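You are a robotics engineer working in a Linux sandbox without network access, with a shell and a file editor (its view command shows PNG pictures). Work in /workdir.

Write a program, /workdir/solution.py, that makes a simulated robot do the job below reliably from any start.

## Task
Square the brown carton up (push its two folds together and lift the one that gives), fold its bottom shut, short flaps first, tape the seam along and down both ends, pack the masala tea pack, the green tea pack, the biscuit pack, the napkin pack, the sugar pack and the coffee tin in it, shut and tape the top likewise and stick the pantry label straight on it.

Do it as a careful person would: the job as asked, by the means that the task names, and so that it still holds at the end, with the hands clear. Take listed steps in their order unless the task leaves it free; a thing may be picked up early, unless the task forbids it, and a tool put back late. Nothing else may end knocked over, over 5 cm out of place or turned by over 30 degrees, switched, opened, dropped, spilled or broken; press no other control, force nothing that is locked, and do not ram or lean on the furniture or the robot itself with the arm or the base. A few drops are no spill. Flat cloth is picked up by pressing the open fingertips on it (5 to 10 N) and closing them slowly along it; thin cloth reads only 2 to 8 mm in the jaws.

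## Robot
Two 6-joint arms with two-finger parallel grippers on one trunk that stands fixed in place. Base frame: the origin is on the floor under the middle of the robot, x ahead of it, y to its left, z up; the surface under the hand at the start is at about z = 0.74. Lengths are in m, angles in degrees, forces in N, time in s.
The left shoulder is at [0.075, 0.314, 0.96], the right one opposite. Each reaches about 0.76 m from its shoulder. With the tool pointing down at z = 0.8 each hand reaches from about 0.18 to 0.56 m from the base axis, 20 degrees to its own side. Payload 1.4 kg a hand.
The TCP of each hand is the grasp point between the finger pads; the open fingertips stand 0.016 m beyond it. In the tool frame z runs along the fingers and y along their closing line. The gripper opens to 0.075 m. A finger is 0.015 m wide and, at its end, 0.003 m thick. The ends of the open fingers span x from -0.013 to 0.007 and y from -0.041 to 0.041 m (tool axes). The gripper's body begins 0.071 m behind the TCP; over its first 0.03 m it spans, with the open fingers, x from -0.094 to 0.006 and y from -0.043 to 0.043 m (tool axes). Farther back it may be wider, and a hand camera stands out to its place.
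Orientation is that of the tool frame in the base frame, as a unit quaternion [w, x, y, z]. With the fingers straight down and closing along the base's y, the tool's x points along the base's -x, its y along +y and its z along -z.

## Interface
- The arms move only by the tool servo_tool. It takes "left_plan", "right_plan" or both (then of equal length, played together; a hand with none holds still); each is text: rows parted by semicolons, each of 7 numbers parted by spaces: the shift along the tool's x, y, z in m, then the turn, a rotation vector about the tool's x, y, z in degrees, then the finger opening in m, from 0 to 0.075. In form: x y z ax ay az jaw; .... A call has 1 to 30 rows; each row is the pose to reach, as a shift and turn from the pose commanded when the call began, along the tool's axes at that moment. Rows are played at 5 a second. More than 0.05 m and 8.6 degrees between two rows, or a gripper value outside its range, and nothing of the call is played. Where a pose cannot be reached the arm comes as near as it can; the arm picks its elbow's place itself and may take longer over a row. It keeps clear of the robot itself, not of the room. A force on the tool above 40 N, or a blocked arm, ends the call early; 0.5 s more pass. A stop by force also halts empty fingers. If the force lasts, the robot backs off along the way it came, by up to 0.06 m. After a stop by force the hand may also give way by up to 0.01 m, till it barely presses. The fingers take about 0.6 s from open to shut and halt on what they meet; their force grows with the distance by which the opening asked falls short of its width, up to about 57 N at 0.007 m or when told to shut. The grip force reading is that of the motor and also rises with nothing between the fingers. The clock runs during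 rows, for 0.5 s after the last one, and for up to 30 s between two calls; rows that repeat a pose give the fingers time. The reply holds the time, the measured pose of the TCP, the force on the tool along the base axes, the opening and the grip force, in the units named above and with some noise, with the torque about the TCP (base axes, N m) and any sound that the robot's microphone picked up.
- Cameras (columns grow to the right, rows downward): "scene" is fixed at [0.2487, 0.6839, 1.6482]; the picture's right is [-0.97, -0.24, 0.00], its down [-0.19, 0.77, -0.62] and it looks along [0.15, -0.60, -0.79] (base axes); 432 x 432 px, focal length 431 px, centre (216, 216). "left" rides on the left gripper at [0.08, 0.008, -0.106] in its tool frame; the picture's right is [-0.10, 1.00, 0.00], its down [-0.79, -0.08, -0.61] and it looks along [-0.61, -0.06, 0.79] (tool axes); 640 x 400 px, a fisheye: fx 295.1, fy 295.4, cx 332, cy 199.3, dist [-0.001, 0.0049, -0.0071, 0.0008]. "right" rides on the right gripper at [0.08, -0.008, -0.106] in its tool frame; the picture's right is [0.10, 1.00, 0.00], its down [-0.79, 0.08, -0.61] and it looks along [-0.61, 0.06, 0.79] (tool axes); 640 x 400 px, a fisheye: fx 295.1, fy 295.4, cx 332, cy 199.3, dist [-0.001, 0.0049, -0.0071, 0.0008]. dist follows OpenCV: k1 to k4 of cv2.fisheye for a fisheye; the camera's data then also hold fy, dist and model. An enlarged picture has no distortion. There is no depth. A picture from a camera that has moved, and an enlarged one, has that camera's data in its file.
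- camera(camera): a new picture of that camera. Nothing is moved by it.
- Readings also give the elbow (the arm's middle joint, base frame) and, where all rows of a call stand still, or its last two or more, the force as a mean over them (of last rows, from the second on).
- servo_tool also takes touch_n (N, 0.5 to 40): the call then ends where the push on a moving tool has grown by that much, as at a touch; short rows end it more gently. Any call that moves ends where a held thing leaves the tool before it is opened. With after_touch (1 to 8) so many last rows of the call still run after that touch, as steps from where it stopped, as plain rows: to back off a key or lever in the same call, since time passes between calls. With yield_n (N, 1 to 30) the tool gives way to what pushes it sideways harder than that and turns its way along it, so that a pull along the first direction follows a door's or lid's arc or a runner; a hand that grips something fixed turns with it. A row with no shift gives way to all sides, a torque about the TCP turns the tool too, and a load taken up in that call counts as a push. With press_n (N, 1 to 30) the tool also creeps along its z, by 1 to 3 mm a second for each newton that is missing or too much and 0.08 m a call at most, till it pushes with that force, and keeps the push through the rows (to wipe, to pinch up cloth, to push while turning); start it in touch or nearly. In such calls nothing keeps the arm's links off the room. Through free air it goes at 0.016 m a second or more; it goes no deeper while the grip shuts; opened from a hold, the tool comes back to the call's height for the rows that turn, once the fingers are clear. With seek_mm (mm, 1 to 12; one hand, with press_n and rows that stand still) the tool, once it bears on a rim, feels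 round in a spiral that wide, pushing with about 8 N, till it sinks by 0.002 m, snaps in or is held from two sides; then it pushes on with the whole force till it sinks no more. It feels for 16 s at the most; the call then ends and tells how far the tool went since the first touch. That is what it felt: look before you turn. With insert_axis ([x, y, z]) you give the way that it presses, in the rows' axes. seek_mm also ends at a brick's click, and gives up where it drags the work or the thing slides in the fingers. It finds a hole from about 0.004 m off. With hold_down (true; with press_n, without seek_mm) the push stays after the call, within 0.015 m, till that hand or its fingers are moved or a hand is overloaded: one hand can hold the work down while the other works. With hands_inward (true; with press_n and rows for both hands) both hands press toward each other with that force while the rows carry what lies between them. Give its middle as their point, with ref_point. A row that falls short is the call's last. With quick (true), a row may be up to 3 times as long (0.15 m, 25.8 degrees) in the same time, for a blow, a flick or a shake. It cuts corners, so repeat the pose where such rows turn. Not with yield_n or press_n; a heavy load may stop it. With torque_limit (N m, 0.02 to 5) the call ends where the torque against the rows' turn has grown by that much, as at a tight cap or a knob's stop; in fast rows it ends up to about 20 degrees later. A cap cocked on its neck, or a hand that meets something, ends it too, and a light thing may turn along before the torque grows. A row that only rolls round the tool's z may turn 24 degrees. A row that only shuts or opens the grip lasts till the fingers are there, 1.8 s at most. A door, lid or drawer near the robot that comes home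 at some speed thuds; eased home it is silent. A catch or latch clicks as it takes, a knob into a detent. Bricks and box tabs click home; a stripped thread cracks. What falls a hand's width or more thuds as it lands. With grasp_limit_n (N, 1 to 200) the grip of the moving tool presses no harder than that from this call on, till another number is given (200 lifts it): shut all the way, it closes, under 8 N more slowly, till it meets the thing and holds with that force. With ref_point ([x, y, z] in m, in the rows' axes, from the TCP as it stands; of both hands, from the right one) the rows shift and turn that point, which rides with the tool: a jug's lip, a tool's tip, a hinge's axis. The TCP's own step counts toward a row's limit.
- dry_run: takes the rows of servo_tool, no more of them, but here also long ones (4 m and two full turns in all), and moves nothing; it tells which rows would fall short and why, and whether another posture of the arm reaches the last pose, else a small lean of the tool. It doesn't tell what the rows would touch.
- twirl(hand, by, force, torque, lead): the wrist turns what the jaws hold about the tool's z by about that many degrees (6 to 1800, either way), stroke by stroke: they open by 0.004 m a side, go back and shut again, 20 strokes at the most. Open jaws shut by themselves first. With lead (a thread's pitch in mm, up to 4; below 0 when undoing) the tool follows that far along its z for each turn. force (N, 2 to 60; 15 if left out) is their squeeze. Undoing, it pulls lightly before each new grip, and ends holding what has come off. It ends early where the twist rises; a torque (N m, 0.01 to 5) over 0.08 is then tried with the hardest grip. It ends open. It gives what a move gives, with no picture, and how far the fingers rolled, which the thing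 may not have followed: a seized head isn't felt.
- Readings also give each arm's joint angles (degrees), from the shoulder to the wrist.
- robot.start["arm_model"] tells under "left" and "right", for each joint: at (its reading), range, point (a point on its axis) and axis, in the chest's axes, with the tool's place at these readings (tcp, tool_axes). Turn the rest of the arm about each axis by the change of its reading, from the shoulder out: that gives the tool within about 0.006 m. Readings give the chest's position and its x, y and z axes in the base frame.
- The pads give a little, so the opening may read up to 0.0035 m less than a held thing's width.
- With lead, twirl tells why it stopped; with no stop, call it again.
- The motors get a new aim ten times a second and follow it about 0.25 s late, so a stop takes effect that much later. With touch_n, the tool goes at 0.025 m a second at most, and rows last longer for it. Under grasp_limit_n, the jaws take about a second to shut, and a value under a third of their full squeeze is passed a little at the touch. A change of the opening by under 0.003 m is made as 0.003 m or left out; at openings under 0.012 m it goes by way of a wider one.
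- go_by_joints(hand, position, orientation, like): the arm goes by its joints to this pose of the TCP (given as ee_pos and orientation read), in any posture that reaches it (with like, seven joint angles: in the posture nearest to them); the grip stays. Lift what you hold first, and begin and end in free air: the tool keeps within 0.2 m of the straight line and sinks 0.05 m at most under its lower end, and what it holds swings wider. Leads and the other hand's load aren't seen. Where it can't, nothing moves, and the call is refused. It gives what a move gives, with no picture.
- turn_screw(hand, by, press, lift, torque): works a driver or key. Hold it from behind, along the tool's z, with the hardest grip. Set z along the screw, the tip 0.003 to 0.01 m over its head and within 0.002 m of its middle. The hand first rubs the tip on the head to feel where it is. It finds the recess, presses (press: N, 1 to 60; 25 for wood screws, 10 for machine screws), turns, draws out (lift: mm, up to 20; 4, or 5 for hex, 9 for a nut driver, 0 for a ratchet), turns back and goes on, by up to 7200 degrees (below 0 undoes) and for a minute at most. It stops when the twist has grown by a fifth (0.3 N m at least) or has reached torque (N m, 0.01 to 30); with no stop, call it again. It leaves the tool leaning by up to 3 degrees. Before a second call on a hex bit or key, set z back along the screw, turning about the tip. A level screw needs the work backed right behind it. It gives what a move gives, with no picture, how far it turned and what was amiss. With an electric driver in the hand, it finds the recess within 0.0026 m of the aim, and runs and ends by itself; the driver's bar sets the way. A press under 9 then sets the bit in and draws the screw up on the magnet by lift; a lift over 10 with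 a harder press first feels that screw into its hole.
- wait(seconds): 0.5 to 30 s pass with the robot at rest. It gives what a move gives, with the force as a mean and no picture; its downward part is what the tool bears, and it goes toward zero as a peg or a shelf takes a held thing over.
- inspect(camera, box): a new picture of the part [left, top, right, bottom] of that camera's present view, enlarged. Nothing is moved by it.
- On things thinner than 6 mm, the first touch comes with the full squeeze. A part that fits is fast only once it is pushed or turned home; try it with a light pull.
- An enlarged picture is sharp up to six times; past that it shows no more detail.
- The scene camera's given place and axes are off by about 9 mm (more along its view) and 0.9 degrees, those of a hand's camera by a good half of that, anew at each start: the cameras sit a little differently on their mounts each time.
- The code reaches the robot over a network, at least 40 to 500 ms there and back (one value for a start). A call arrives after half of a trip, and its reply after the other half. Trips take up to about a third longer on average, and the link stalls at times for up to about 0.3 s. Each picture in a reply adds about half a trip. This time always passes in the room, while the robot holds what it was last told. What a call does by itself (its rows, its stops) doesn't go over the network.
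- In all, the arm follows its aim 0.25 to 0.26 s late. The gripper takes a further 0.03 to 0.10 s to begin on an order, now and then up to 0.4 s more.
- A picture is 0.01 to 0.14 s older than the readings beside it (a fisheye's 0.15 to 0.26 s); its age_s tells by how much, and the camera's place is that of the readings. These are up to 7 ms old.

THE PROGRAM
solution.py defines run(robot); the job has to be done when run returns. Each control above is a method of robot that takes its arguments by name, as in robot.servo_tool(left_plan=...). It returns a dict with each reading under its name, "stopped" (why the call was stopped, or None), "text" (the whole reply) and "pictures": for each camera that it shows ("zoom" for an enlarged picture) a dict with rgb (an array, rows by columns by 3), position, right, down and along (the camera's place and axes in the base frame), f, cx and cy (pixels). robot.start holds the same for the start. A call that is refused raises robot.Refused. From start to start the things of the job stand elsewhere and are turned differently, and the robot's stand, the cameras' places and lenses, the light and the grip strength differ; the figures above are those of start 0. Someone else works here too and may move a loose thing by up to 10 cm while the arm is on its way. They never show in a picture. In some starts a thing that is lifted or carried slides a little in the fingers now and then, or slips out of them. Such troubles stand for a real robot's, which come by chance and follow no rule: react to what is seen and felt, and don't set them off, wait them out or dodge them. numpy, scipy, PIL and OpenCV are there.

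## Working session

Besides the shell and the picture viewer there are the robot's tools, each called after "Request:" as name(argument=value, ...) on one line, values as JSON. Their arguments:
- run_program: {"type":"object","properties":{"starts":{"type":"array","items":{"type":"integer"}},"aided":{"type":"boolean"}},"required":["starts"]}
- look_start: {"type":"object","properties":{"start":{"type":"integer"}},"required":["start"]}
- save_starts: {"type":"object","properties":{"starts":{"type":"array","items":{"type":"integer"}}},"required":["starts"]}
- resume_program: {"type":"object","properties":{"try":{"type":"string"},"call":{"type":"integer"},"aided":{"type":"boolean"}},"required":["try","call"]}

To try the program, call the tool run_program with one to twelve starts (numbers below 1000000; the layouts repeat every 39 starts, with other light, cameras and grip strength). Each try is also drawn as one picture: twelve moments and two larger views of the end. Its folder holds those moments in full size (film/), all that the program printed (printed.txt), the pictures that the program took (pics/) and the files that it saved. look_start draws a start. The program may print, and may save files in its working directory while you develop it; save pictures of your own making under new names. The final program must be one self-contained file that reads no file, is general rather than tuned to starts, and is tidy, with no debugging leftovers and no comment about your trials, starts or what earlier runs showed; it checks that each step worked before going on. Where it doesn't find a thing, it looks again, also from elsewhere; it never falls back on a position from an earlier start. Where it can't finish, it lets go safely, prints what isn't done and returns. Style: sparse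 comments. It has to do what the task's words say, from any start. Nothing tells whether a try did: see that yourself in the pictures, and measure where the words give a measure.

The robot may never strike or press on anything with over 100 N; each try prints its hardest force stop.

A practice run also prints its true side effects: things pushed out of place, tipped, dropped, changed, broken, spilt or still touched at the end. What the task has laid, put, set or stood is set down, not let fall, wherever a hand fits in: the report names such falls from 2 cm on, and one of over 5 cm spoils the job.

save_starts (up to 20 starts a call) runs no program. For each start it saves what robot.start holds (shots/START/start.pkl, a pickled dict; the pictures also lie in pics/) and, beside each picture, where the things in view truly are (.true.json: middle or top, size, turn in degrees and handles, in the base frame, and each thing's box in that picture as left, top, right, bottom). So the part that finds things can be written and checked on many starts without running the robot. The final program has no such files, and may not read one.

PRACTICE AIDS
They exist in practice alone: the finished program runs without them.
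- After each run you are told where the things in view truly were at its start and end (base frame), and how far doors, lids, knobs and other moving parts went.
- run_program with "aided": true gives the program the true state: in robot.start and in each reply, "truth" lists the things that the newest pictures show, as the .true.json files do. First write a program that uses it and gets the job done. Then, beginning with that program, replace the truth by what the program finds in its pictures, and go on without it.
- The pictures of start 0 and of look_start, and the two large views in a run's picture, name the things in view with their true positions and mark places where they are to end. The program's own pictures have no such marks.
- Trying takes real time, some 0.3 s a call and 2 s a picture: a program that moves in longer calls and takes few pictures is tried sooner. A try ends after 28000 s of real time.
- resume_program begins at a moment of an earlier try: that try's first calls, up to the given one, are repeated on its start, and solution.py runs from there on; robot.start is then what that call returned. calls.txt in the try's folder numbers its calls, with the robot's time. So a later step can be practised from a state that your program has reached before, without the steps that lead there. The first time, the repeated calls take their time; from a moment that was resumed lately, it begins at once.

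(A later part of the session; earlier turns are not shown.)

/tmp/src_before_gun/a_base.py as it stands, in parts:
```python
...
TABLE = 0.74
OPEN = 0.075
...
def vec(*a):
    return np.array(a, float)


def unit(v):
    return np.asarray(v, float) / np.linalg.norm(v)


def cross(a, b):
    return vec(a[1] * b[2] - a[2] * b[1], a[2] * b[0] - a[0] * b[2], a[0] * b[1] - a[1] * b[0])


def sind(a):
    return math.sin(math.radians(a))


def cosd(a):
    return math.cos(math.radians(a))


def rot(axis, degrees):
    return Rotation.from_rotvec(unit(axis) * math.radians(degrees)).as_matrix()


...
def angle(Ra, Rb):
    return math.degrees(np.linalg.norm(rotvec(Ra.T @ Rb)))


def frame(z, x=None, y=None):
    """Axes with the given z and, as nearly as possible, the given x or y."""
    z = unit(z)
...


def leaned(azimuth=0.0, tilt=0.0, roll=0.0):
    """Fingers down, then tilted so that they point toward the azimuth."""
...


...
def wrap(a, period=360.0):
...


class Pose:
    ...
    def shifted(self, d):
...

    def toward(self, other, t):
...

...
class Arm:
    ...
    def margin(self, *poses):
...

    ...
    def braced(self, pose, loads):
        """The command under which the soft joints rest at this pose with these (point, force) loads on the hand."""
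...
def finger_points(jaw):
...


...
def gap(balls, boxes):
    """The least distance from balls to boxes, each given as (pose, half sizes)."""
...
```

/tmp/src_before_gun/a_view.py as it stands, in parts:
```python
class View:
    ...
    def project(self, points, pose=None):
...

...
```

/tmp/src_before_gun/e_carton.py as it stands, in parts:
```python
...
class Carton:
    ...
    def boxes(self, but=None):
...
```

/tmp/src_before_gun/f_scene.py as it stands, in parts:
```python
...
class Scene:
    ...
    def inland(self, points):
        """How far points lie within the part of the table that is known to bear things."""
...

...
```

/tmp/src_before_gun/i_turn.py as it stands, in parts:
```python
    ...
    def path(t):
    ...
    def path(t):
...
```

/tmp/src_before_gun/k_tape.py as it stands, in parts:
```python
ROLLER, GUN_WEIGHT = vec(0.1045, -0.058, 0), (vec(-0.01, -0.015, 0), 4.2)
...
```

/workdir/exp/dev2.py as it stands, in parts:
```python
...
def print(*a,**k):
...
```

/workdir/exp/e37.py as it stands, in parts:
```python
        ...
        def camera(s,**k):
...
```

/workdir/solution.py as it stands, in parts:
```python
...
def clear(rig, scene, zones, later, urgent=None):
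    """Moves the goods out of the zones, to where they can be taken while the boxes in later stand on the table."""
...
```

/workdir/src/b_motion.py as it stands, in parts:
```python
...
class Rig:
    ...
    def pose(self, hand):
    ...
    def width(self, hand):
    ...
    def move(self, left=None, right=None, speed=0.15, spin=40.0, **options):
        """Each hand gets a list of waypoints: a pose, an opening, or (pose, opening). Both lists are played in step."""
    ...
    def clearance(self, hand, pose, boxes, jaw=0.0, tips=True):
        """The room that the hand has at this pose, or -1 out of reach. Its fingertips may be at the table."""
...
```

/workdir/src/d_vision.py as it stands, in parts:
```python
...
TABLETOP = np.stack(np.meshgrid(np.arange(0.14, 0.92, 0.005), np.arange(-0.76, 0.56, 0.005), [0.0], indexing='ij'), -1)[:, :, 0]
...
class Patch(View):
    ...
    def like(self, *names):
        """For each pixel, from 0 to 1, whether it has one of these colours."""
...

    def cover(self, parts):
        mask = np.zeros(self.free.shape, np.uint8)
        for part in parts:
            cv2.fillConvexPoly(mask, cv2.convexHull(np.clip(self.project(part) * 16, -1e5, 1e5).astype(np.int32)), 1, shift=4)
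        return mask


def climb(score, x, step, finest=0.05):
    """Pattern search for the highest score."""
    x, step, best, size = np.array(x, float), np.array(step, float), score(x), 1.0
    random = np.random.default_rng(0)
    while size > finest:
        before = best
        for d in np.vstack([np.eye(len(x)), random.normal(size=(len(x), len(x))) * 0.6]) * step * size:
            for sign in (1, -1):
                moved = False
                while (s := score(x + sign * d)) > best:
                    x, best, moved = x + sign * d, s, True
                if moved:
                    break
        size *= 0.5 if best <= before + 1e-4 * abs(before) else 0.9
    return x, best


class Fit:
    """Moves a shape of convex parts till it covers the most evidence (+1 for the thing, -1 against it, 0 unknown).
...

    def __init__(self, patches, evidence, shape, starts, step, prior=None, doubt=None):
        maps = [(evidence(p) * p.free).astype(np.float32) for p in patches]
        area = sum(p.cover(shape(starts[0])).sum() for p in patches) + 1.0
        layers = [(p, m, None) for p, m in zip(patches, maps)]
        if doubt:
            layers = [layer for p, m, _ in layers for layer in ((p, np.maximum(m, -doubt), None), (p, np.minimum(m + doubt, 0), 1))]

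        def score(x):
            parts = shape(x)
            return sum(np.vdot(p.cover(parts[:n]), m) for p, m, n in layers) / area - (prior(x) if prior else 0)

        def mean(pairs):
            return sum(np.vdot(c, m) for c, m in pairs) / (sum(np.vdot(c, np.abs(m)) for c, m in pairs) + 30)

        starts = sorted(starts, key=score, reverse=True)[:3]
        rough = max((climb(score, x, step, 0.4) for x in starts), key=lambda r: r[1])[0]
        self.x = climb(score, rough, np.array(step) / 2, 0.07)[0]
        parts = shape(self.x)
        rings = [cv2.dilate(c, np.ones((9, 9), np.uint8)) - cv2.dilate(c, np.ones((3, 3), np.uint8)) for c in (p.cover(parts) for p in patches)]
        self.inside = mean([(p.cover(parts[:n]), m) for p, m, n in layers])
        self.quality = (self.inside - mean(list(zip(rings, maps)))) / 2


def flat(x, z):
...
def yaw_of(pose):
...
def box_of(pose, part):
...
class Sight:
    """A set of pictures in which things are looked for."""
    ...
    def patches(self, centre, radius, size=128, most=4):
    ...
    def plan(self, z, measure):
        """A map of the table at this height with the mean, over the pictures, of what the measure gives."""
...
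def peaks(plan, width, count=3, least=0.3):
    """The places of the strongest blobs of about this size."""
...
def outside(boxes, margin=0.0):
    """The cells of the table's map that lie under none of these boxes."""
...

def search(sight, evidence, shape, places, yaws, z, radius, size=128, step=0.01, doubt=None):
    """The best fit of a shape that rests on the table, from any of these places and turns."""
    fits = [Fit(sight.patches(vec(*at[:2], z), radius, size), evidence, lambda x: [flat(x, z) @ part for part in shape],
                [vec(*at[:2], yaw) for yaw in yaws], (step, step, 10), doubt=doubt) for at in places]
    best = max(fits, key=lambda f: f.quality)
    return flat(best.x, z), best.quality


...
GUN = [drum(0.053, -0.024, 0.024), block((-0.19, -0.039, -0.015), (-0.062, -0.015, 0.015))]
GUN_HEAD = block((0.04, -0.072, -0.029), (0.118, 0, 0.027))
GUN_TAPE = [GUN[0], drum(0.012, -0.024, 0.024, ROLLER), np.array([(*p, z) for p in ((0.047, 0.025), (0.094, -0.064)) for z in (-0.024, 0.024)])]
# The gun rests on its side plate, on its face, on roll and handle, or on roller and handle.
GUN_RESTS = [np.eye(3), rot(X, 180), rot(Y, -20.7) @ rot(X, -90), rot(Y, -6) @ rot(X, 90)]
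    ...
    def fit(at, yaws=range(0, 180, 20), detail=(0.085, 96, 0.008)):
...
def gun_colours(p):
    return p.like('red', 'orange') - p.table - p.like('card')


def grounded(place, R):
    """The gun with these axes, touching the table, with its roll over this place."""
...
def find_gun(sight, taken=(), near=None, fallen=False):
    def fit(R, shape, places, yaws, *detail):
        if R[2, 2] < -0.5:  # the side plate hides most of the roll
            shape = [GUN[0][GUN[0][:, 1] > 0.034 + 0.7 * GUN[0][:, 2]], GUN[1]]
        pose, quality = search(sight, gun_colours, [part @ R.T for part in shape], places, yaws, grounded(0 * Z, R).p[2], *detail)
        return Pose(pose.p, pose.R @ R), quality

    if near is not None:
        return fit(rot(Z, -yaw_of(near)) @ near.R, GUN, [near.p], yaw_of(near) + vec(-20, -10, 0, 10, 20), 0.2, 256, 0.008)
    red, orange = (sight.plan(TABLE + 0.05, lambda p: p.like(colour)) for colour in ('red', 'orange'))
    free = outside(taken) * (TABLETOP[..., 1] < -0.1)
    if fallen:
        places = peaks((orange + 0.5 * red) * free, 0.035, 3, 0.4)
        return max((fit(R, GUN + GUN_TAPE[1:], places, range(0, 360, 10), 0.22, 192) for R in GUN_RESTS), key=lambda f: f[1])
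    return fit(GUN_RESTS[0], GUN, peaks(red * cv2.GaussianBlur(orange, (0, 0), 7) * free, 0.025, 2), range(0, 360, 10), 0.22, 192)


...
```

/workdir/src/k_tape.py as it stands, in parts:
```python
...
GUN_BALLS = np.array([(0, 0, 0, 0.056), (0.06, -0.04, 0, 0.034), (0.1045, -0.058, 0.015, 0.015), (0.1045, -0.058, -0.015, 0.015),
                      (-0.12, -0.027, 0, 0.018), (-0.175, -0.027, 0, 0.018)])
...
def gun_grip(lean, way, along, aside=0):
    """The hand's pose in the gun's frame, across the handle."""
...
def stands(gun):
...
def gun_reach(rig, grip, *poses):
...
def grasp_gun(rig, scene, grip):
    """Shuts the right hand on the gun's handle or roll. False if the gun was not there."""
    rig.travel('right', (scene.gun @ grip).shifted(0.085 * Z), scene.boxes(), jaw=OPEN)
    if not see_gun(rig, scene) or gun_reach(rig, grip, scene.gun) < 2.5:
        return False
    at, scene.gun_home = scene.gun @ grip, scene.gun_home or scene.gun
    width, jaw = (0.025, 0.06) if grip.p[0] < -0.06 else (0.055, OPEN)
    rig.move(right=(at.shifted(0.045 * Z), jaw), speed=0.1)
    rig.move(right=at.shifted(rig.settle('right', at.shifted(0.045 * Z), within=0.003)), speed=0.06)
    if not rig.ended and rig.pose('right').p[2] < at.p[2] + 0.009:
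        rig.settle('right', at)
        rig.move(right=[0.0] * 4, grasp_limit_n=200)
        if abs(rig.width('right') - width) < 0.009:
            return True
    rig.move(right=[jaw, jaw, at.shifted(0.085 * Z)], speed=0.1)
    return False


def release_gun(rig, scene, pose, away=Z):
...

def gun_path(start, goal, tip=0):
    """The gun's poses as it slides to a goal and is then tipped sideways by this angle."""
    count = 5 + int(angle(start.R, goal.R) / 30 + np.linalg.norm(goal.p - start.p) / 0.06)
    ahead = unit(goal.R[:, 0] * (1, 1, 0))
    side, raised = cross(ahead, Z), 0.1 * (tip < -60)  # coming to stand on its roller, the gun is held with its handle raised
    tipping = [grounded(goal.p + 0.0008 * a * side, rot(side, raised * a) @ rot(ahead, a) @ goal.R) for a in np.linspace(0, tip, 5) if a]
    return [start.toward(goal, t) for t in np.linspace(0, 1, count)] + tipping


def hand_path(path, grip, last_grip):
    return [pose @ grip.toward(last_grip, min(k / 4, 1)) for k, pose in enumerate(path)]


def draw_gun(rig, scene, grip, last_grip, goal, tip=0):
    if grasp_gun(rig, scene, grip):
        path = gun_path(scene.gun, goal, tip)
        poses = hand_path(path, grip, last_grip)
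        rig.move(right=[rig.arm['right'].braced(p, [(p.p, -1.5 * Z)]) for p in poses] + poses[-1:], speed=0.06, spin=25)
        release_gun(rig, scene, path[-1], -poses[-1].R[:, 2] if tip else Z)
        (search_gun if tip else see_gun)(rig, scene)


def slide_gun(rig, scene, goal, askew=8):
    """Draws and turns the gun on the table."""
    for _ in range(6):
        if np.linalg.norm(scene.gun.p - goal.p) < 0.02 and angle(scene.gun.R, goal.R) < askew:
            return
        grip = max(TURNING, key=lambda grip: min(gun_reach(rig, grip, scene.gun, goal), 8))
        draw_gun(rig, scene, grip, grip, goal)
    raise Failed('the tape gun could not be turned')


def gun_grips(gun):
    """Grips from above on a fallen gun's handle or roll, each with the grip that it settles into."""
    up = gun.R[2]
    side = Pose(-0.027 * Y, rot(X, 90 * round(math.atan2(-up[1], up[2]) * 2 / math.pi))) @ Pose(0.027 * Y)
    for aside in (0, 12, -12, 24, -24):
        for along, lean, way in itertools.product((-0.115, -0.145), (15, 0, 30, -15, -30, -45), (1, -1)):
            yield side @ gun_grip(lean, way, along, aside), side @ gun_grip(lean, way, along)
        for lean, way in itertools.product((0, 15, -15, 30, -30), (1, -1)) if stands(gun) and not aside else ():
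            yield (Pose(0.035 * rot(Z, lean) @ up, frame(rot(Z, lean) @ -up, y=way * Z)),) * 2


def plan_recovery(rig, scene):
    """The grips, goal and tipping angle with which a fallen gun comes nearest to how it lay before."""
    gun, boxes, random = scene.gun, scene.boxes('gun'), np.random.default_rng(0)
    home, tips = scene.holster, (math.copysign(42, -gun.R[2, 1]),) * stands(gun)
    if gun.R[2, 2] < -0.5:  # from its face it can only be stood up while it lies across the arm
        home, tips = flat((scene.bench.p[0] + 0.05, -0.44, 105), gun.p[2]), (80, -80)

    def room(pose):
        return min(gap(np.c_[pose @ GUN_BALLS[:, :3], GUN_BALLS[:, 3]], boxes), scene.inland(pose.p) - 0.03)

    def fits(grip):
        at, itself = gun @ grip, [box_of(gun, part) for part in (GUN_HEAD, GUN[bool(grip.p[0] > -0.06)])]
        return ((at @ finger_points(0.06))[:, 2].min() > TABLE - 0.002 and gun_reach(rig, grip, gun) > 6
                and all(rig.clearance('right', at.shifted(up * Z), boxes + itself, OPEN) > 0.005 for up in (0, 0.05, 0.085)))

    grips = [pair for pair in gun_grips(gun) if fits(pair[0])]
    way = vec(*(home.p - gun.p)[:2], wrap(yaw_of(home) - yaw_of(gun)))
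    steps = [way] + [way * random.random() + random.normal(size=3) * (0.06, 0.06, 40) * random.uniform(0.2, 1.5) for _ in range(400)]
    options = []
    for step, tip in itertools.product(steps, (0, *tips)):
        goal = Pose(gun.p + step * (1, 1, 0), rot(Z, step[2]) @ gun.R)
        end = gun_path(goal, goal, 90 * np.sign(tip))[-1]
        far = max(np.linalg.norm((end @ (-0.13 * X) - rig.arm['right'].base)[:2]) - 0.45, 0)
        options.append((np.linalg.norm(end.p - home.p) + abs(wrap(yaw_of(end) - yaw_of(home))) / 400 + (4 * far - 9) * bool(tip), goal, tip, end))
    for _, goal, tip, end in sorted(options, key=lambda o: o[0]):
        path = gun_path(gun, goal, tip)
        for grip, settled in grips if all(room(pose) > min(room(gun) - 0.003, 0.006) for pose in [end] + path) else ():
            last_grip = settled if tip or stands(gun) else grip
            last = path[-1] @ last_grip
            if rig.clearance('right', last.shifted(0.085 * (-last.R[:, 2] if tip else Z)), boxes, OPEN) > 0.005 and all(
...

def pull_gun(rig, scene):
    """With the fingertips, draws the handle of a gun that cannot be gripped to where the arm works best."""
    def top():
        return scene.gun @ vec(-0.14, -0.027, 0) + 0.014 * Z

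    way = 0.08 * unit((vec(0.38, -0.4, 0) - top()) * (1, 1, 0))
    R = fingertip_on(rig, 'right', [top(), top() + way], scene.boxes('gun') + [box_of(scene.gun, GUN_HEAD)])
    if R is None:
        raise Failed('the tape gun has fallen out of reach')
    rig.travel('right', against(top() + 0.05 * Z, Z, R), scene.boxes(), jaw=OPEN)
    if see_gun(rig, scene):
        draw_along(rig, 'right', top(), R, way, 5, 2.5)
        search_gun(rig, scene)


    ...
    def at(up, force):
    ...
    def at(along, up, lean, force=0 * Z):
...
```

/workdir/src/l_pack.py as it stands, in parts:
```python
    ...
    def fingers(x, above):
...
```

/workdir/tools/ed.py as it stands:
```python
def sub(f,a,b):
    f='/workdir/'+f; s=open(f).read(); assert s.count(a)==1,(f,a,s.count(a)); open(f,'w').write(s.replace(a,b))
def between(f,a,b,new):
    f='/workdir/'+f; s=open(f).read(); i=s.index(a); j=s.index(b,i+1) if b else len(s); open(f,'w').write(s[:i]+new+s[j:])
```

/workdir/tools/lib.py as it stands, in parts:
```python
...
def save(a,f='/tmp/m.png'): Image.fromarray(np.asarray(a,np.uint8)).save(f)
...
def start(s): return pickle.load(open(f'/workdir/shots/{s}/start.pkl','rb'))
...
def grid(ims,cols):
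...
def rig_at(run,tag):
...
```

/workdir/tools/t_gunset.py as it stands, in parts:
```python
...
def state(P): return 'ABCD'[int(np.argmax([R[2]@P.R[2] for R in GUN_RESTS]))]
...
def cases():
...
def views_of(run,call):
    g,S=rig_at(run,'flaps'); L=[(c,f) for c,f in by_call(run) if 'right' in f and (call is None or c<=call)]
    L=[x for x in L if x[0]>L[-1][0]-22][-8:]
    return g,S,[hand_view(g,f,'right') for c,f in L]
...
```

View /tmp/m.png

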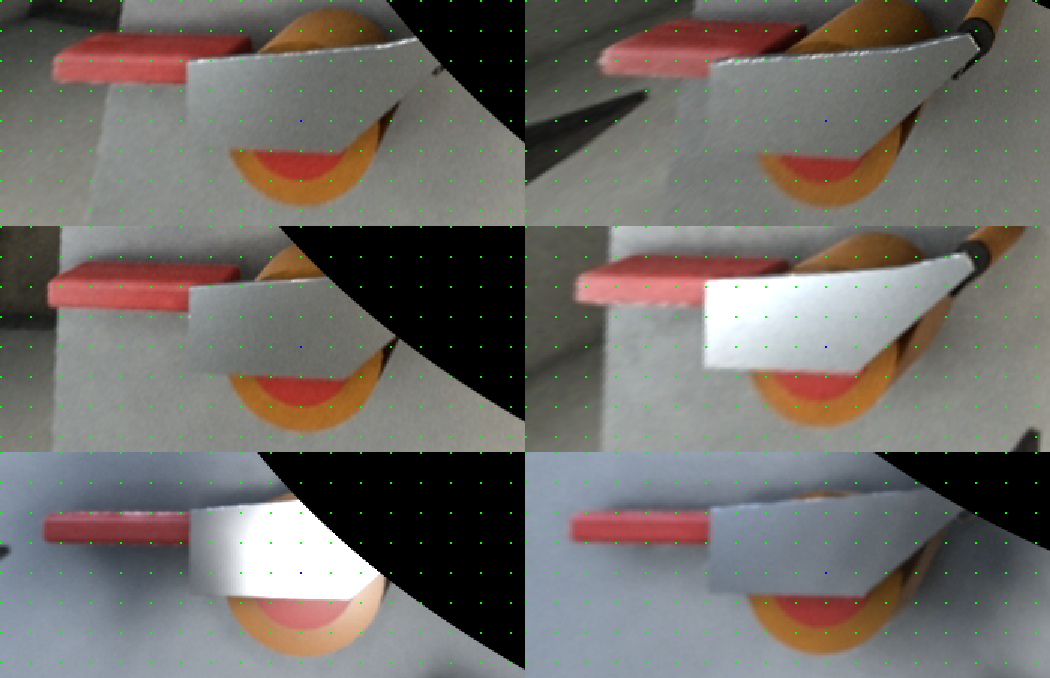

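```bash
cd /workdir; cp -r src /tmp/src_before_plate; python3 - <<'E'
import sys; sys.path.insert(0,'tools')
from ed import *
f='src/d_vision.py'
between(f,"    def cover(self, parts):","def climb(",'''    def cover(self, parts, screen=None):
        """The pixels of these convex parts, but for those behind a flat screen that faces the camera."""
        mask = np.zeros(self.free.shape, np.uint8)
        hides = screen is not None and cross(screen[1] - screen[0], screen[2] - screen[0]) @ (self.pose.p - screen[0]) > 0
        for part, value in [(part, 1) for part in parts] + [(screen, 0)] * int(hides):
            cv2.fillConvexPoly(mask, cv2.convexHull(np.clip(self.project(part) * 16, -1e5, 1e5).astype(np.int32)), value, shift=4)
        return mask


''')
sub(f,"starts, step, prior=None, doubt=None):","starts, step, prior=None, doubt=None, screen=lambda x: None):")
sub(f,'''            parts = shape(x)
            return sum(np.vdot(p.cover(parts[:n]), m)''','''            parts = shape(x)
            return sum(np.vdot(p.cover(parts[:n], screen(x)), m)''')
sub(f,'''        parts = shape(self.x)
        rings = [cv2.dilate(c, np.ones((9, 9), np.uint8)) - cv2.dilate(c, np.ones((3, 3), np.uint8)) for c in (p.cover(parts) for p in patches)]
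        self.inside = mean([(p.cover(parts[:n]), m) for p, m, n in layers])''','''        parts, hidden = shape(self.x), screen(self.x)
        rings = [cv2.dilate(c, np.ones((9, 9), np.uint8)) - cv2.dilate(c, np.ones((3, 3), np.uint8)) for c in (p.cover(parts, hidden) for p in patches)]
        self.inside = mean([(p.cover(parts[:n], hidden), m) for p, m, n in layers])''')
sub(f,"size=128, step=0.01, doubt=None):","size=128, step=0.01, doubt=None, screen=None):")
sub(f,"(step, step, 10), doubt=doubt) for at in places]","(step, step, 10), None, doubt, lambda x: None if screen is None else flat(x, z) @ screen) for at in places]")
sub(f,"GUN_TAPE = [","GUN_PLATE = np.array([(*p, -0.027) for p in ((-0.076, -0.042), (-0.076, 0.017), (0.026, 0.019), (0.104, -0.047), (0.098, -0.059))])\nGUN_TAPE = [")
sub(f,'''        if R[2, 2] < -0.5:  # the side plate hides most of the roll
            shape = [GUN[0][GUN[0][:, 1] > 0.034 + 0.7 * GUN[0][:, 2]], GUN[1]]
''','')
sub(f,"grounded(0 * Z, R).p[2], *detail)","grounded(0 * Z, R).p[2], *detail, screen=GUN_PLATE @ R.T)")
E
cat > tools/t_gunall.py <<'E'
import sys,time; sys.path.insert(0,'/workdir/tools')
from t_gunset import *
_s=lib.search; Q=[]
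def search(*a,**k):
    r=_s(*a,**k); Q.append(f'{r[1]:.2f}@{yaw_of(r[0]):.0f}'); return r
lib.search=search
C=cases()
for run,call,k,p,yaw in C[int(sys.argv[1])::2]:
    if k==0 and len(sys.argv)<3: continue
    g,S,V=views_of(run,call); Q.clear(); t=time.time()
    P,q=lib.find_gun(Sight(g,V),S.boxes('gun'),fallen=True); print(run[4:],call,len(V),'ABCD'[k],yaw,'->',state(P),Q,round(time.time()-t),flush=True)
E
python3 tools/t_gunall.py 0 > /tmp/o0 & python3 tools/t_gunall.py 1; wait; cat /tmp/o0
```

```text
start132 517 5 C 109.0 -> C ['0.65@84', '0.34@-113', '0.84@108', '0.30@-174'] 1
start152 526 6 C 55.0 -> C ['0.63@35', '0.34@-135', '0.76@52', '0.54@-144'] 1
start152 939 6 C 66.0 -> C ['0.53@48', '0.37@-146', '0.80@64', '0.47@-156'] 1
start156 600 8 C 121.0 -> A ['0.50@96', '0.18@-100', '0.47@163', '0.30@-165'] 1
start161 552 8 B 101.0 -> B ['0.18@-97', '0.58@101', '0.21@-88', '0.31@57'] 3
start163 385 5 C 107.0 -> C ['0.63@80', '0.30@-124', '0.82@105', '0.28@-176'] 1
start166 585 6 C 73.0 -> C ['0.68@54', '0.36@-155', '0.76@71', '0.48@-97'] 2
start166 676 6 C 133.0 -> C ['0.52@103', '0.34@-114', '0.83@134', '0.26@-171'] 1
start163 495 8 B None -> B ['0.19@171', '0.74@115', '0.18@-115', '0.26@103'] 3
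start121 607 6 C 107.0 -> C ['0.69@73', '0.29@-130', '0.79@108', '0.32@-174'] 1
start150 347 6 C 46.0 -> C ['0.61@27', '0.37@-151', '0.76@43', '0.44@-151'] 2
start121 422 6 C 74.0 -> C ['0.74@46', '0.29@-141', '0.83@70', '0.48@78'] 1
start161 694 7 B 93.0 -> A ['0.46@157', '0.39@94', '0.20@-87', '0.14@149'] 2
start126 None 8 B 126 -> A ['0.48@-84', '0.37@103', '0.30@-68', '0.32@-26'] 2
```

```bash
cd /workdir; cat > /tmp/dbg.py <<'E'
import sys,time; sys.path.insert(0,'/workdir/tools')
from t_gunset import *
ims=[]
for run,call,k,p,yaw in cases():
    if (run[-3:],call) not in (('156',600),('161',694),('126',None),('161',552)): continue
    g,S,V=views_of(run,call); s=Sight(g,V)
    red, orange = (s.plan(TABLE + 0.05, lambda p: p.like(colour)) for colour in ('red', 'orange'))
    free = outside(S.boxes('gun')) * (TABLETOP[..., 1] < -0.1)
    pl=peaks((orange + 0.5 * red) * free, 0.035, 3, 0.4)
    P,q=find_gun(s,near=grounded(p+.035*vec(cosd(yaw),sind(yaw),0),rot(Z,yaw)@GUN_RESTS[k])); print(run,P.p,round(yaw_of(P)),round(q,2),np.round(pl,2).tolist())
    row=[]
    for pt in s.patches(P.p,.22,192):
        e=gun_colours(pt)*pt.free; im=np.stack([127+127*e]*3,-1).clip(0,255).astype(np.uint8)
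        c=pt.cover([P@x for x in GUN+GUN_TAPE[1:]],P@GUN_PLATE); im[cv2.dilate(c,np.ones((3,3)))>c]=(255,0,0)
        row.append(np.hstack([pt.rgb.astype(np.uint8),im]))
    ims+=row+[0*row[0]]*(4-len(row))
save(grid(ims,4))
E
python3 /tmp/dbg.py
```

```text
111_start156 [ 0.426 -0.39   0.793] 122 0.64 [[0.48, -0.38]]
111_start161 [ 0.404 -0.524  0.767] 100 0.67 [[0.49, -0.14], [0.44, -0.51], [0.34, -0.51]]
111_start161 [ 0.37  -0.491  0.767] 93 0.45 [[0.49, -0.14], [0.41, -0.49]]
111_start126 [ 0.254 -0.308  0.767] 126 0.82 [[0.28, -0.28], [0.5, -0.14]]
```

View /tmp/m.png

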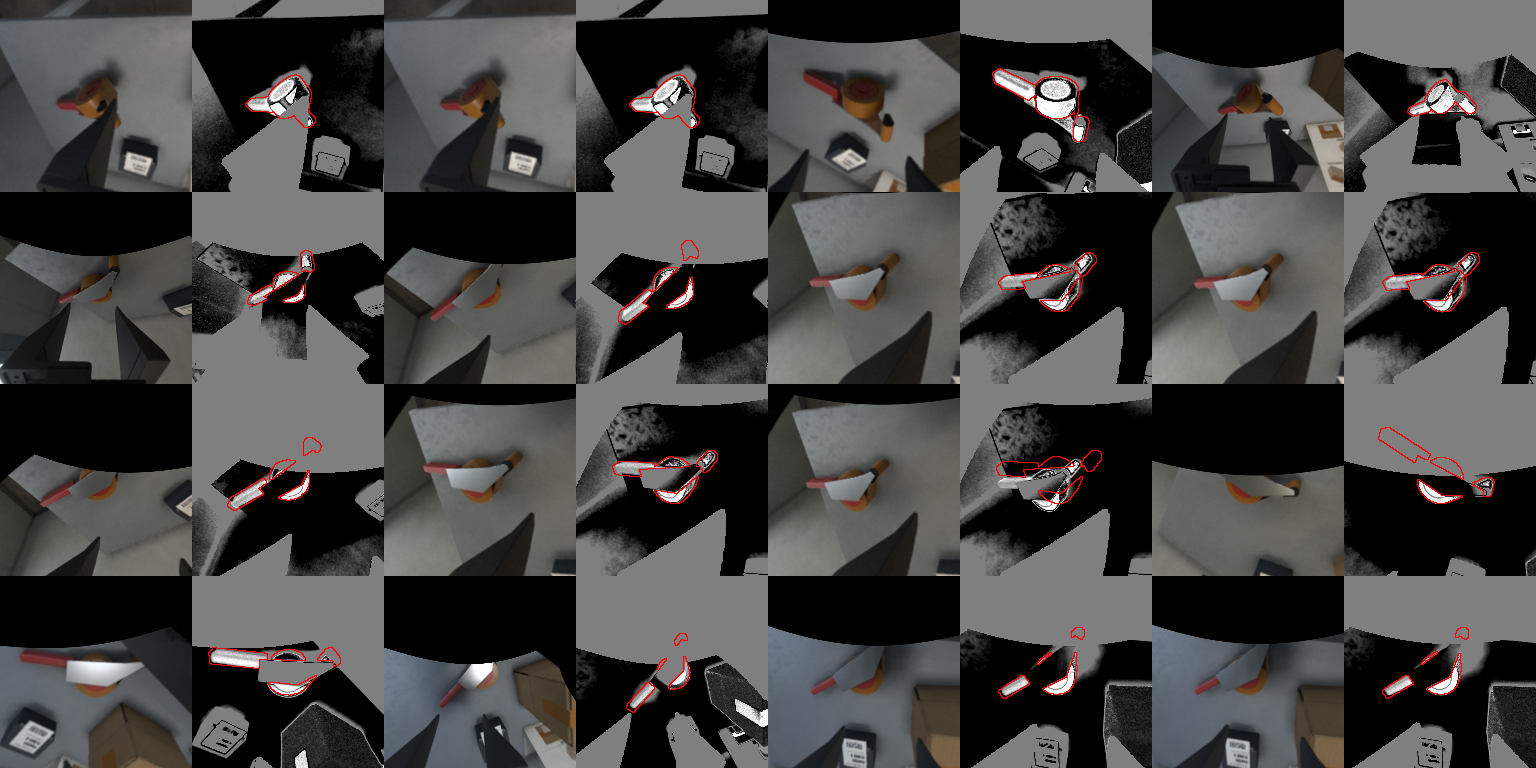

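```bash
cd /workdir; python3 - <<'E'
import sys; sys.path.insert(0,'tools')
from ed import *
f='src/d_vision.py'
sub(f,"doubt=None, screen=None):","doubt=None, screen=None, spread=(0,)):")
between(f,"    fits = [Fit(sight.patches(vec(*at[:2], z)","    best = max(fits",'''    fits = [Fit(sight.patches(vec(*at[:2], z), radius, size), evidence, lambda x: [flat(x, z) @ part for part in shape],
                [vec(*at[:2], 0) + x for x in itertools.product(spread, spread, yaws)], (step, step, 10), None, doubt,
                lambda x: None if screen is None else flat(x, z) @ screen) for at in places]
''')
sub(f,"def fit(R, shape, places, yaws, *detail):","def fit(R, shape, places, yaws, *detail, **more):")
sub(f,"screen=GUN_PLATE @ R.T)","screen=GUN_PLATE @ R.T, **more)")
sub(f,"range(0, 360, 10), 0.22, 192) for R in GUN_RESTS)","range(0, 360, 15), 0.22, 192, spread=0.02 * np.arange(-2, 3)) for R in GUN_RESTS)")
sub(f,"- p.table - p.like('card')\n\n\ndef grounded","- p.table - 0.4 * p.like('card')\n\n\ndef grounded")
sub('tools/t_gunset.py',"L=[x for x in L if x[0]>L[-1][0]-22][-8:]","L=[x for x in L if x[0]>L[-1][0]-(22 if call!=694 else 10)][-8:]")
E
python3 tools/t_gunall.py 0 a > /tmp/o0 & python3 tools/t_gunall.py 1 a; wait; cat /tmp/o0; python3 tools/t_gunfind.py
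```

```text
start121 520 5 A 71.0 -> A ['0.84@70', '0.41@-139', '0.59@80', '0.50@92'] 2
start126 351 6 A 50.0 -> A ['0.93@48', '0.48@-150', '0.71@71', '0.56@-109'] 1
start132 517 5 C 109.0 -> C ['0.63@84', '0.33@-113', '0.87@109', '0.30@-174'] 1
start141 528 6 A 85.0 -> A ['0.93@84', '0.43@-116', '0.70@110', '0.40@120'] 1
start141 1247 6 A 75.0 -> A ['0.92@75', '0.52@-61', '0.74@103', '0.42@114'] 2
start141 1422 6 A 86.0 -> A ['0.92@84', '0.42@-125', '0.74@103', '0.43@122'] 1
start150 365 7 A 13.0 -> A ['0.68@12', '0.36@165', '0.54@23', '0.41@-162'] 5
start152 346 6 A 64.0 -> A ['0.92@63', '0.39@-136', '0.72@85', '0.53@-150'] 1
start152 526 6 C 55.0 -> C ['0.66@35', '0.35@-137', '0.81@53', '0.54@-145'] 3
start152 939 6 C 66.0 -> C ['0.50@47', '0.37@-146', '0.85@65', '0.46@-160'] 1
start152 1008 6 A 58.0 -> A ['0.93@57', '0.47@-145', '0.74@80', '0.38@92'] 1
start126 367 7 A 27.0 -> A ['0.88@25', '0.48@-170', '0.63@42', '0.58@-129'] 2
start156 600 8 C 121.0 -> C ['0.55@98', '0.47@-129', '0.84@122', '0.46@131'] 2
start161 377 6 A 99.0 -> A ['0.92@99', '0.58@-94', '0.77@123', '0.47@-113'] 3
start161 552 8 B 101.0 -> B ['0.26@156', '0.80@100', '0.20@-165', '0.31@62'] 5
start163 385 5 C 107.0 -> C ['0.60@78', '0.30@-122', '0.84@106', '0.32@-143'] 1
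start166 340 6 A 54.0 -> A ['0.93@54', '0.52@-143', '0.56@73', '0.41@74'] 2
start166 585 6 C 73.0 -> C ['0.72@54', '0.39@-155', '0.83@72', '0.46@77'] 4
start166 676 6 C 133.0 -> C ['0.53@103', '0.34@-112', '0.87@133', '0.41@142'] 1
start163 495 8 B None -> B ['0.19@170', '0.83@115', '0.16@-171', '0.27@102'] 6
start121 443 6 A 44.0 -> A ['0.91@42', '0.49@-168', '0.67@64', '0.51@-93'] 3
start121 607 6 C 107.0 -> C ['0.68@73', '0.27@-130', '0.85@107', '0.49@-86'] 1
start132 349 6 A 62.0 -> A ['0.93@61', '0.57@-152', '0.72@85', '0.47@100'] 1
start141 490 6 A 54.0 -> A ['0.91@53', '0.51@-144', '0.73@78', '0.34@90'] 1
start141 546 8 A 40.0 -> A ['0.60@37', '0.38@-167', '0.52@162', '0.39@-133'] 2
start141 1266 8 A 57.0 -> A ['0.53@75', '0.29@-118', '0.45@-159', '0.38@-117'] 2
start150 347 6 C 46.0 -> C ['0.68@28', '0.38@-146', '0.88@44', '0.51@-150'] 4
start150 436 5 A 67.0 -> A ['0.93@65', '0.42@-138', '0.77@89', '0.47@103'] 1
start152 396 6 A 85.0 -> A ['0.93@85', '0.35@-130', '0.74@108', '0.53@-135'] 1
start152 543 8 A -4.0 -> A ['0.56@-1', '0.46@161', '0.40@52', '0.35@-142'] 5
start152 967 8 A -32.0 -> A ['0.49@-32', '0.33@-177', '0.42@121', '0.36@-16'] 2
start121 422 6 C 74.0 -> C ['0.72@48', '0.27@-142', '0.84@70', '0.48@-110'] 1
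start156 401 6 A 93.0 -> A ['0.88@93', '0.59@-130', '0.76@116', '0.52@123'] 3
start156 660 7 A 119.0 -> A ['0.88@120', '0.26@-100', '0.76@135', '0.44@135'] 2
start161 395 8 A 46.0 -> A ['0.51@100', '0.38@-96', '0.51@125', '0.32@78'] 2
start161 694 4 B 93.0 -> B ['0.18@92', '0.82@93', '0.12@-180', '0.10@10'] 1
start163 402 8 A 144.0 -> A ['0.47@145', '0.27@-126', '0.45@163', '0.42@161'] 3
start166 380 6 A 72.0 -> A ['0.92@71', '0.49@-142', '0.77@95', '0.45@107'] 4
start166 627 8 A -10.0 -> D ['0.45@-9', '0.26@10', '0.38@169', '0.51@180'] 6
start166 693 8 A 175.0 -> C ['0.23@-31', '0.16@132', '0.42@134', '0.24@134'] 3
start126 None 8 B 126 -> B ['0.48@-90', '0.88@126', '0.46@-176', '0.49@-95'] 3
109_start126 C [ 0.388 -0.271  0.793] 114 ['0.62@91', '0.18@-88', '0.81@114', '0.51@-63'] 1.0 holster (array([ 0.44, -0.51,  0.77]), 27)
109_start131 C [ 0.406 -0.405  0.793] 101 ['0.65@78', '0.43@-137', '0.86@101', '0.51@107'] 1.4 holster (array([ 0.51, -0.55,  0.77]), 35)
109_start132 A [ 0.563 -0.403  0.769] 98 ['0.92@98', '0.56@-96', '0.68@124', '0.39@128'] 1.4 holster None
109_start120 A [-5, 2] 1.1 ['0.94@14', '0.51@-180', '0.62@177', '0.60@17']
109_start130 A [-1, -2] -1.1 ['0.93@27', '0.52@-169', '0.70@47', '0.66@-122']
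109_start140 A [-3, 0] -0.2 ['0.94@10', '0.55@175', '0.60@170', '0.60@-155']
106_start97 A [-2, 0] -1.5 ['0.94@9', '0.45@174', '0.57@113', '0.57@-135']
106_start105 A [-4, 1] 0.7 ['0.93@-2', '0.54@165', '0.62@15', '0.62@-164']
106_start110 A [-3, -2] -1.3 ['0.92@14', '0.52@177', '0.66@37', '0.42@51']
106_start115 A [-5, 1] 0.8 ['0.94@17', '0.49@168', '0.67@34', '0.48@41']
```

```bash
cd /workdir; python3 - <<'E'
import sys; sys.path.insert(0,'tools')
from ed import *
f='src/k_tape.py'
sub(f,"width, jaw = (0.025, 0.06) if grip.p[0] < -0.06 else (0.055, OPEN)","width, jaw = (0.031, 0.06) if grip.p[0] < -0.06 else (0.057, OPEN)")
sub(f,"if abs(rig.width('right') - width) < 0.009:","if abs(rig.width('right') - width) < 0.013:")
between(f,"def gun_path(","def slide_gun(",'''def gun_path(start, goal, tip=0):
    """The gun's poses as it slides to a goal and is tipped sideways by this angle. To turn over, it is stood on its head on the way."""
    def between(a, b):
        return [a.toward(b, t) for t in np.linspace(0, 1, 5 + int(angle(a.R, b.R) / 30 + np.linalg.norm(b.p - a.p) / 0.06))]

    def raised(pose, pitch):
        R = rot(cross(Z, pose.R[:, 0]), pitch) @ pose.R
        return grounded(pose @ ROLLER - R @ ROLLER, R)

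    if start.R[2] @ goal.R[2] < 0:
        up, down = ([raised(pose, pitch) for pitch in range(0, 91, 15)] for pose in (start, goal))
        return up + [pose.shifted(0.015 * Z) for pose in between(up[-1], down[-1])] + down[::-1]
    ahead = unit(goal.R[:, 0] * (1, 1, 0))
    return between(start, goal) + [grounded(goal.p + 0.0008 * a * cross(ahead, Z), rot(ahead, a) @ goal.R) for a in np.linspace(0, tip, 5) if a]


def hand_path(path, grip, last_grip):
    return [pose @ grip.toward(last_grip, math.acos(np.clip(-pose.R[2, 2], -1, 1)) / math.pi) for pose in path]


def draw_gun(rig, scene, grip, last_grip, goal, tip=0):
    """Moves the gun by its handle or roll. Where the grip is to change, it is held loosely enough to swing in the fingers."""
    if grasp_gun(rig, scene, grip):
        path = gun_path(scene.gun, goal, tip)
        poses = [rig.arm['right'].braced(p, [(p.p, -(1.5 + 2 * gun.R[2, 0] ** 2) * Z)]) for p, gun in zip(hand_path(path, grip, last_grip), path)]
        rig.move(right=poses + poses[-1:], speed=0.06, spin=25, grasp_limit_n=200 if last_grip is grip else 15)
        release_gun(rig, scene, path[-1], -poses[-1].R[:, 2] if tip else Z)
        (search_gun if tip else see_gun)(rig, scene)


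''')
between(f,"def gun_grips(","def pull_gun(",'''def gun_grips(gun):
    """Grips from above on a fallen gun's roll or handle."""
    up = gun.R[2]
    side = Pose(-0.027 * Y, rot(X, 90 * round(math.atan2(-up[1], up[2]) * 2 / math.pi))) @ Pose(0.027 * Y)
    for lean, way in itertools.product((0, 15, -15, 30, -30), (1, -1)) if stands(gun) else ():
        yield Pose(0.035 * rot(Z, lean) @ up, frame(rot(Z, lean) @ -up, y=way * Z))
    for aside, along, lean, way in itertools.product((0, 12, -12, 24, -24), (-0.115, -0.145), (15, 0, 30, -15, -30, -45), (1, -1)):
        yield side @ gun_grip(lean, way, along, aside)


def plan_recovery(rig, scene):
    """The grips, goal and tipping angle with which a fallen gun comes nearest to how it lay before."""
    gun, home, boxes, random = scene.gun, scene.holster, scene.boxes('gun'), np.random.default_rng(0)

    def room(pose):
        return min(gap(np.c_[pose @ GUN_BALLS[:, :3], GUN_BALLS[:, 3]], boxes), scene.inland(pose.p) - 0.03)

    def fits(grip):
        at, itself = gun @ grip, [box_of(gun, part) for part in (GUN_HEAD, GUN[bool(grip.p[0] > -0.06)])]
        return ((at @ finger_points(0.06))[:, 2].min() > TABLE - 0.002 and gun_reach(rig, grip, gun) > 6
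                and all(rig.clearance('right', at.shifted(up * Z), boxes + itself, OPEN) > 0.005 for up in (0, 0.05, 0.085)))

    def cost(end):
        far = max(np.linalg.norm((end @ (-0.13 * X) - rig.arm['right'].base)[:2]) - 0.45, 0)
        return np.linalg.norm(end.p - home.p) + abs(wrap(yaw_of(end) - yaw_of(home))) / 400 + 4 * far * (gun.R[2, 2] < 0.5) - 9 * (end.R[2, 2] > 0.5)

    grips = list(filter(fits, gun_grips(gun)))
    kept = [(grip, grip) for grip in grips]
    swung = [(grip, gun_grip(lean, np.sign(grip.R[1, 1]), grip.p[0])) for grip in grips for lean in (30, 15, 45)
             if grip.p[0] < -0.13 and abs(grip.R[1, 1]) > 0.99 and grip.R[0, 2] > -0.1]
    way = vec(*(home.p - gun.p)[:2], wrap(yaw_of(home) - yaw_of(gun)))
    options = []
    for step in [way] + [way * random.random() + random.normal(size=3) * (0.06, 0.06, 40) * random.uniform(0.2, 1.5) for _ in range(400)]:
        goal = Pose(gun.p + step * (1, 1, 0), rot(Z, step[2]) @ gun.R)
        options.append((goal, kept, goal, 0))
        if stands(gun):
            tip = math.copysign(42, -gun.R[2, 1])
            options.append((gun_path(goal, goal, 90 * np.sign(tip))[-1], kept, goal, tip))
        elif gun.R[2, 2] < 0:
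            goal = grounded(goal.p, rot(Z, yaw_of(goal)))
            options.append((goal, swung, goal, 0))
    for end, pairs, goal, tip in sorted(options, key=lambda option: cost(option[0])):
        path = gun_path(gun, goal, tip)
        for grip, last_grip in pairs if all(room(pose) > min(room(gun) - 0.003, 0.006) for pose in [end] + path) else ():
            poses = hand_path(path, grip, last_grip)
            poses.append(poses[-1].shifted(0.085 * (-poses[-1].R[:, 2] if tip else Z)))
            if all(rig.clearance('right', pose, boxes, OPEN) > 0.005 for pose in poses[::-1]):
                return grip, last_grip, goal, tip
    return None


''')
E
grep -n "def rot\b\|def rot(" -A4 src/a_base.py; grep -n "plan_recovery" exp/dev2.py | cut -c1-300; python3 tools/t_recover.py 0 24 v > /tmp/o0 & python3 tools/t_recover.py 24 48 v; wait; cat /tmp/o0
```

```text
41:def rot(axis, degrees):
42-    return Rotation.from_rotvec(unit(axis) * math.radians(degrees)).as_matrix()
43-
44-
45-def rotvec(R):
162:traced('plan_recovery',lambda r,g,S: 'PULL' if r is None else f"{gun_state(S.gun)} -> {np.round(r[2].p[:2],3).tolist()} {yaw_of(r[2]):.0f} tip {r[3]} grip {r[0].p[0]:.3f} aside {angle(r[0].R,r[1].R):.0f}")
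24 start55 A[ 0.51 -0.54]36: [ 0.51 -0.54] 36 holster [ 0.49 -0.51] 31 0
25 start56 C[ 0.55 -0.56]42: A [ 0.55 -0.49] 33 holster [ 0.53 -0.53] 29 0
26 start105 B[ 0.34 -0.42]131: A A [ 0.54 -0.57] 35 holster [ 0.54 -0.57] 32 1
27 start106 C[ 0.49 -0.35]122: A A [ 0.55 -0.5 ] 37 holster [ 0.56 -0.5 ] 40 0
28 start110 D[ 0.41 -0.4 ]104: A A [ 0.47 -0.61] 17 holster [ 0.47 -0.61] 16 0
29 start112 C[ 0.57 -0.59]37: A [ 0.55 -0.53] 17 holster [ 0.54 -0.55] 35 0
30 start97 C[ 0.41 -0.55]32: A [ 0.35 -0.54] 18 holster [ 0.33 -0.51] 9 0
31 start98 A[ 0.43 -0.33]132: A [ 0.58 -0.46] 47 holster [ 0.58 -0.47] 45 0
32 start120 B[ 0.55 -0.4 ]9: B B B B B B B B B B [ 0.49 -0.37] 49 holster [ 0.49 -0.37] 51 105
33 start126 B[ 0.44 -0.44]147: B B B B B B B B B B [ 0.44 -0.5 ] 23 holster [ 0.44 -0.5 ] 25 64
34 start130 A[ 0.51 -0.35]62: A [ 0.53 -0.44] 43 holster [ 0.53 -0.44] 43 0
35 start131 A[ 0.53 -0.45]126: A [ 0.51 -0.56] 36 holster [ 0.51 -0.55] 35 0
36 start140 D[ 0.54 -0.45]99: A A [ 0.54 -0.42] 48 holster [ 0.54 -0.42] 49 1
37 start141 D[ 0.42 -0.45]127: A A [ 0.55 -0.44] 45 holster [ 0.55 -0.44] 43 0
38 start40 A[ 0.52 -0.37]86: A [ 0.53 -0.39] 46 holster [ 0.53 -0.39] 46 0
39 start41 B[ 0.42 -0.44]7: B B B B B B B B B B [ 0.39 -0.53] 6 holster [ 0.39 -0.53] 10 101
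40 start45 A[ 0.37 -0.39]29: A [ 0.47 -0.34] 44 holster [ 0.47 -0.34] 46 0
41 start47 B[ 0.42 -0.35]30: B B B B B B B B B B [ 0.57 -0.43] 32 holster [ 0.59 -0.44] 38 90
42 start50 A[ 0.39 -0.34]-13: A A [ 0.53 -0.46] 36 holster [ 0.54 -0.47] 36 0
43 start55 B[ 0.48 -0.44]-24: B B B B B B B B B B [ 0.49 -0.51] 28 holster [ 0.49 -0.51] 31 109
44 start56 A[ 0.56 -0.52]80: A [ 0.54 -0.53] 30 holster [ 0.53 -0.53] 29 0
45 start105 C[ 0.44 -0.45]63: A A [ 0.54 -0.57] 31 holster [ 0.54 -0.57] 32 0
46 start106 A[ 0.47 -0.37]35: A [ 0.55 -0.5 ] 41 holster [ 0.56 -0.5 ] 40 0
47 start110 A[ 0.43 -0.52]11: A [ 0.47 -0.61] 15 holster [ 0.47 -0.61] 16 0
bad 5
0 start40 A[ 0.49 -0.34]48: A [ 0.53 -0.38] 44 holster [ 0.53 -0.39] 46 0
1 start41 D[ 0.45 -0.43]111: A A [ 0.39 -0.53] 8 holster [ 0.39 -0.53] 10 0
2 start45 B[ 0.45 -0.39]138: B B B B B B B B B B [ 0.47 -0.34] 44 holster [ 0.47 -0.34] 46 107
3 start47 D[ 0.48 -0.45]13: A [ 0.57 -0.44] 24 holster [ 0.59 -0.44] 38 0
4 start50 D[ 0.41 -0.27]14: A A [ 0.54 -0.47] 37 holster [ 0.54 -0.47] 36 0
5 start55 C[ 0.36 -0.39]143: A [ 0.5  -0.52] 22 holster [ 0.49 -0.51] 31 0
6 start56 C[ 0.58 -0.57]4: A A [ 0.54 -0.52] 30 holster [ 0.53 -0.53] 29 0
7 start105 D[ 0.48 -0.45]51: A A [ 0.54 -0.57] 33 holster [ 0.54 -0.57] 32 0
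8 start106 C[ 0.46 -0.54]-63: A [ 0.55 -0.51] 30 holster [ 0.56 -0.5 ] 40 0
9 start110 C[ 0.42 -0.46]148: A A [ 0.47 -0.62] 15 holster [ 0.47 -0.61] 16 1
10 start112 C[ 0.38 -0.39]84: A A [ 0.54 -0.55] 34 holster [ 0.54 -0.55] 35 1
11 start97 C[ 0.44 -0.46]24: A [ 0.33 -0.52] 13 holster [ 0.33 -0.51] 9 0
12 start98 A[ 0.61 -0.43]128: pull A [ 0.58 -0.47] 44 holster [ 0.58 -0.47] 45 0
13 start120 D[ 0.26 -0.3 ]156: A A [ 0.5  -0.36] 51 holster [ 0.49 -0.37] 51 0
14 start126 B[ 0.36 -0.45]71: A A [ 0.44 -0.5 ] 26 holster [ 0.44 -0.5 ] 25 2
15 start130 A[ 0.52 -0.45]98: A [ 0.53 -0.44] 40 holster [ 0.53 -0.44] 43 0
16 start131 C[ 0.49 -0.4 ]161: A A [ 0.51 -0.55] 35 holster [ 0.51 -0.55] 35 1
17 start140 D[ 0.47 -0.39]-6: A [ 0.52 -0.41] 43 holster [ 0.54 -0.42] 49 0
18 start141 B[ 0.45 -0.39]159: B B B B B B B B B B [ 0.55 -0.43] 41 holster [ 0.55 -0.44] 43 61
19 start40 D[ 0.57 -0.37]93: D A [ 0.52 -0.39] 55 holster [ 0.53 -0.39] 46 1
20 start41 C[ 0.38 -0.59]-15: A [ 0.41 -0.54] 9 holster [ 0.39 -0.53] 10 0
21 start45 B[ 0.5  -0.44]82: B B B B B B B B B B [ 0.47 -0.34] 43 holster [ 0.47 -0.34] 46 107
22 start47 B[ 0.48 -0.5 ]128: B B B B B B B B B B [ 0.57 -0.43] 39 holster [ 0.59 -0.44] 38 86
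23 start50 C[ 0.47 -0.39]100: A A [ 0.54 -0.47] 36 holster [ 0.54 -0.47] 36 0
bad 4
```

```bash
cd /workdir; python3 - <<'E'
import sys; sys.path.insert(0,'tools')
from lib import *
g,S=rig_at('106_start105','half'); A=g.arm['right']
for z in (.9,.95,1.0,1.03):
    print(z,[(r,[int(A.margin(Pose(vec(.06+r,-.3,z),leaned(0,t,0)))) for t in (-15,0,15,30)]) for r in (.2,.25,.3,.35,.4,.45,.5)])
print([(y,int(A.margin(Pose(vec(.36,-.3,1.0),rot(Z,y)@frame(-Z,y=Y))))) for y in range(-180,180,30)])
E
```

```text
0.9 [(0.2, [19, 30, 37, 26]), (0.25, [15, 29, 44, 33]), (0.3, [10, 27, 44, 42]), (0.35, [2, 22, 42, 52]), (0.4, [-13, 15, 38, 61]), (0.45, [-53, 1, 32, 57]), (0.5, [-116, -47, 21, 51])]
0.95 [(0.2, [7, 18, 29, 36]), (0.25, [5, 18, 32, 43]), (0.3, [0, 16, 33, 50]), (0.35, [-8, 12, 31, 51]), (0.4, [-20, 3, 27, 50]), (0.45, [-74, -14, 20, 46]), (0.5, [-137, -71, -2, 41])]
1.0 [(0.2, [-3, 7, 18, 29]), (0.25, [-6, 7, 20, 35]), (0.3, [-11, 5, 21, 38]), (0.35, [-23, 0, 20, 39]), (0.4, [-43, -11, 16, 38]), (0.45, [-100, -43, 6, 35]), (0.5, [-163, -99, -31, 28])]
1.03 [(0.2, [-10, 0, 11, 23]), (0.25, [-13, 0, 14, 28]), (0.3, [-19, -2, 14, 31]), (0.35, [-31, -8, 12, 32]), (0.4, [-61, -18, 7, 31]), (0.45, [-119, -63, -4, 28]), (0.5, [-182, -119, -51, 18])]
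[(-180, -63), (-150, -25), (-120, 7), (-90, 7), (-60, 6), (-30, 5), (0, 5), (30, 5), (60, 6), (90, 7), (120, 4), (150, -28)]
```

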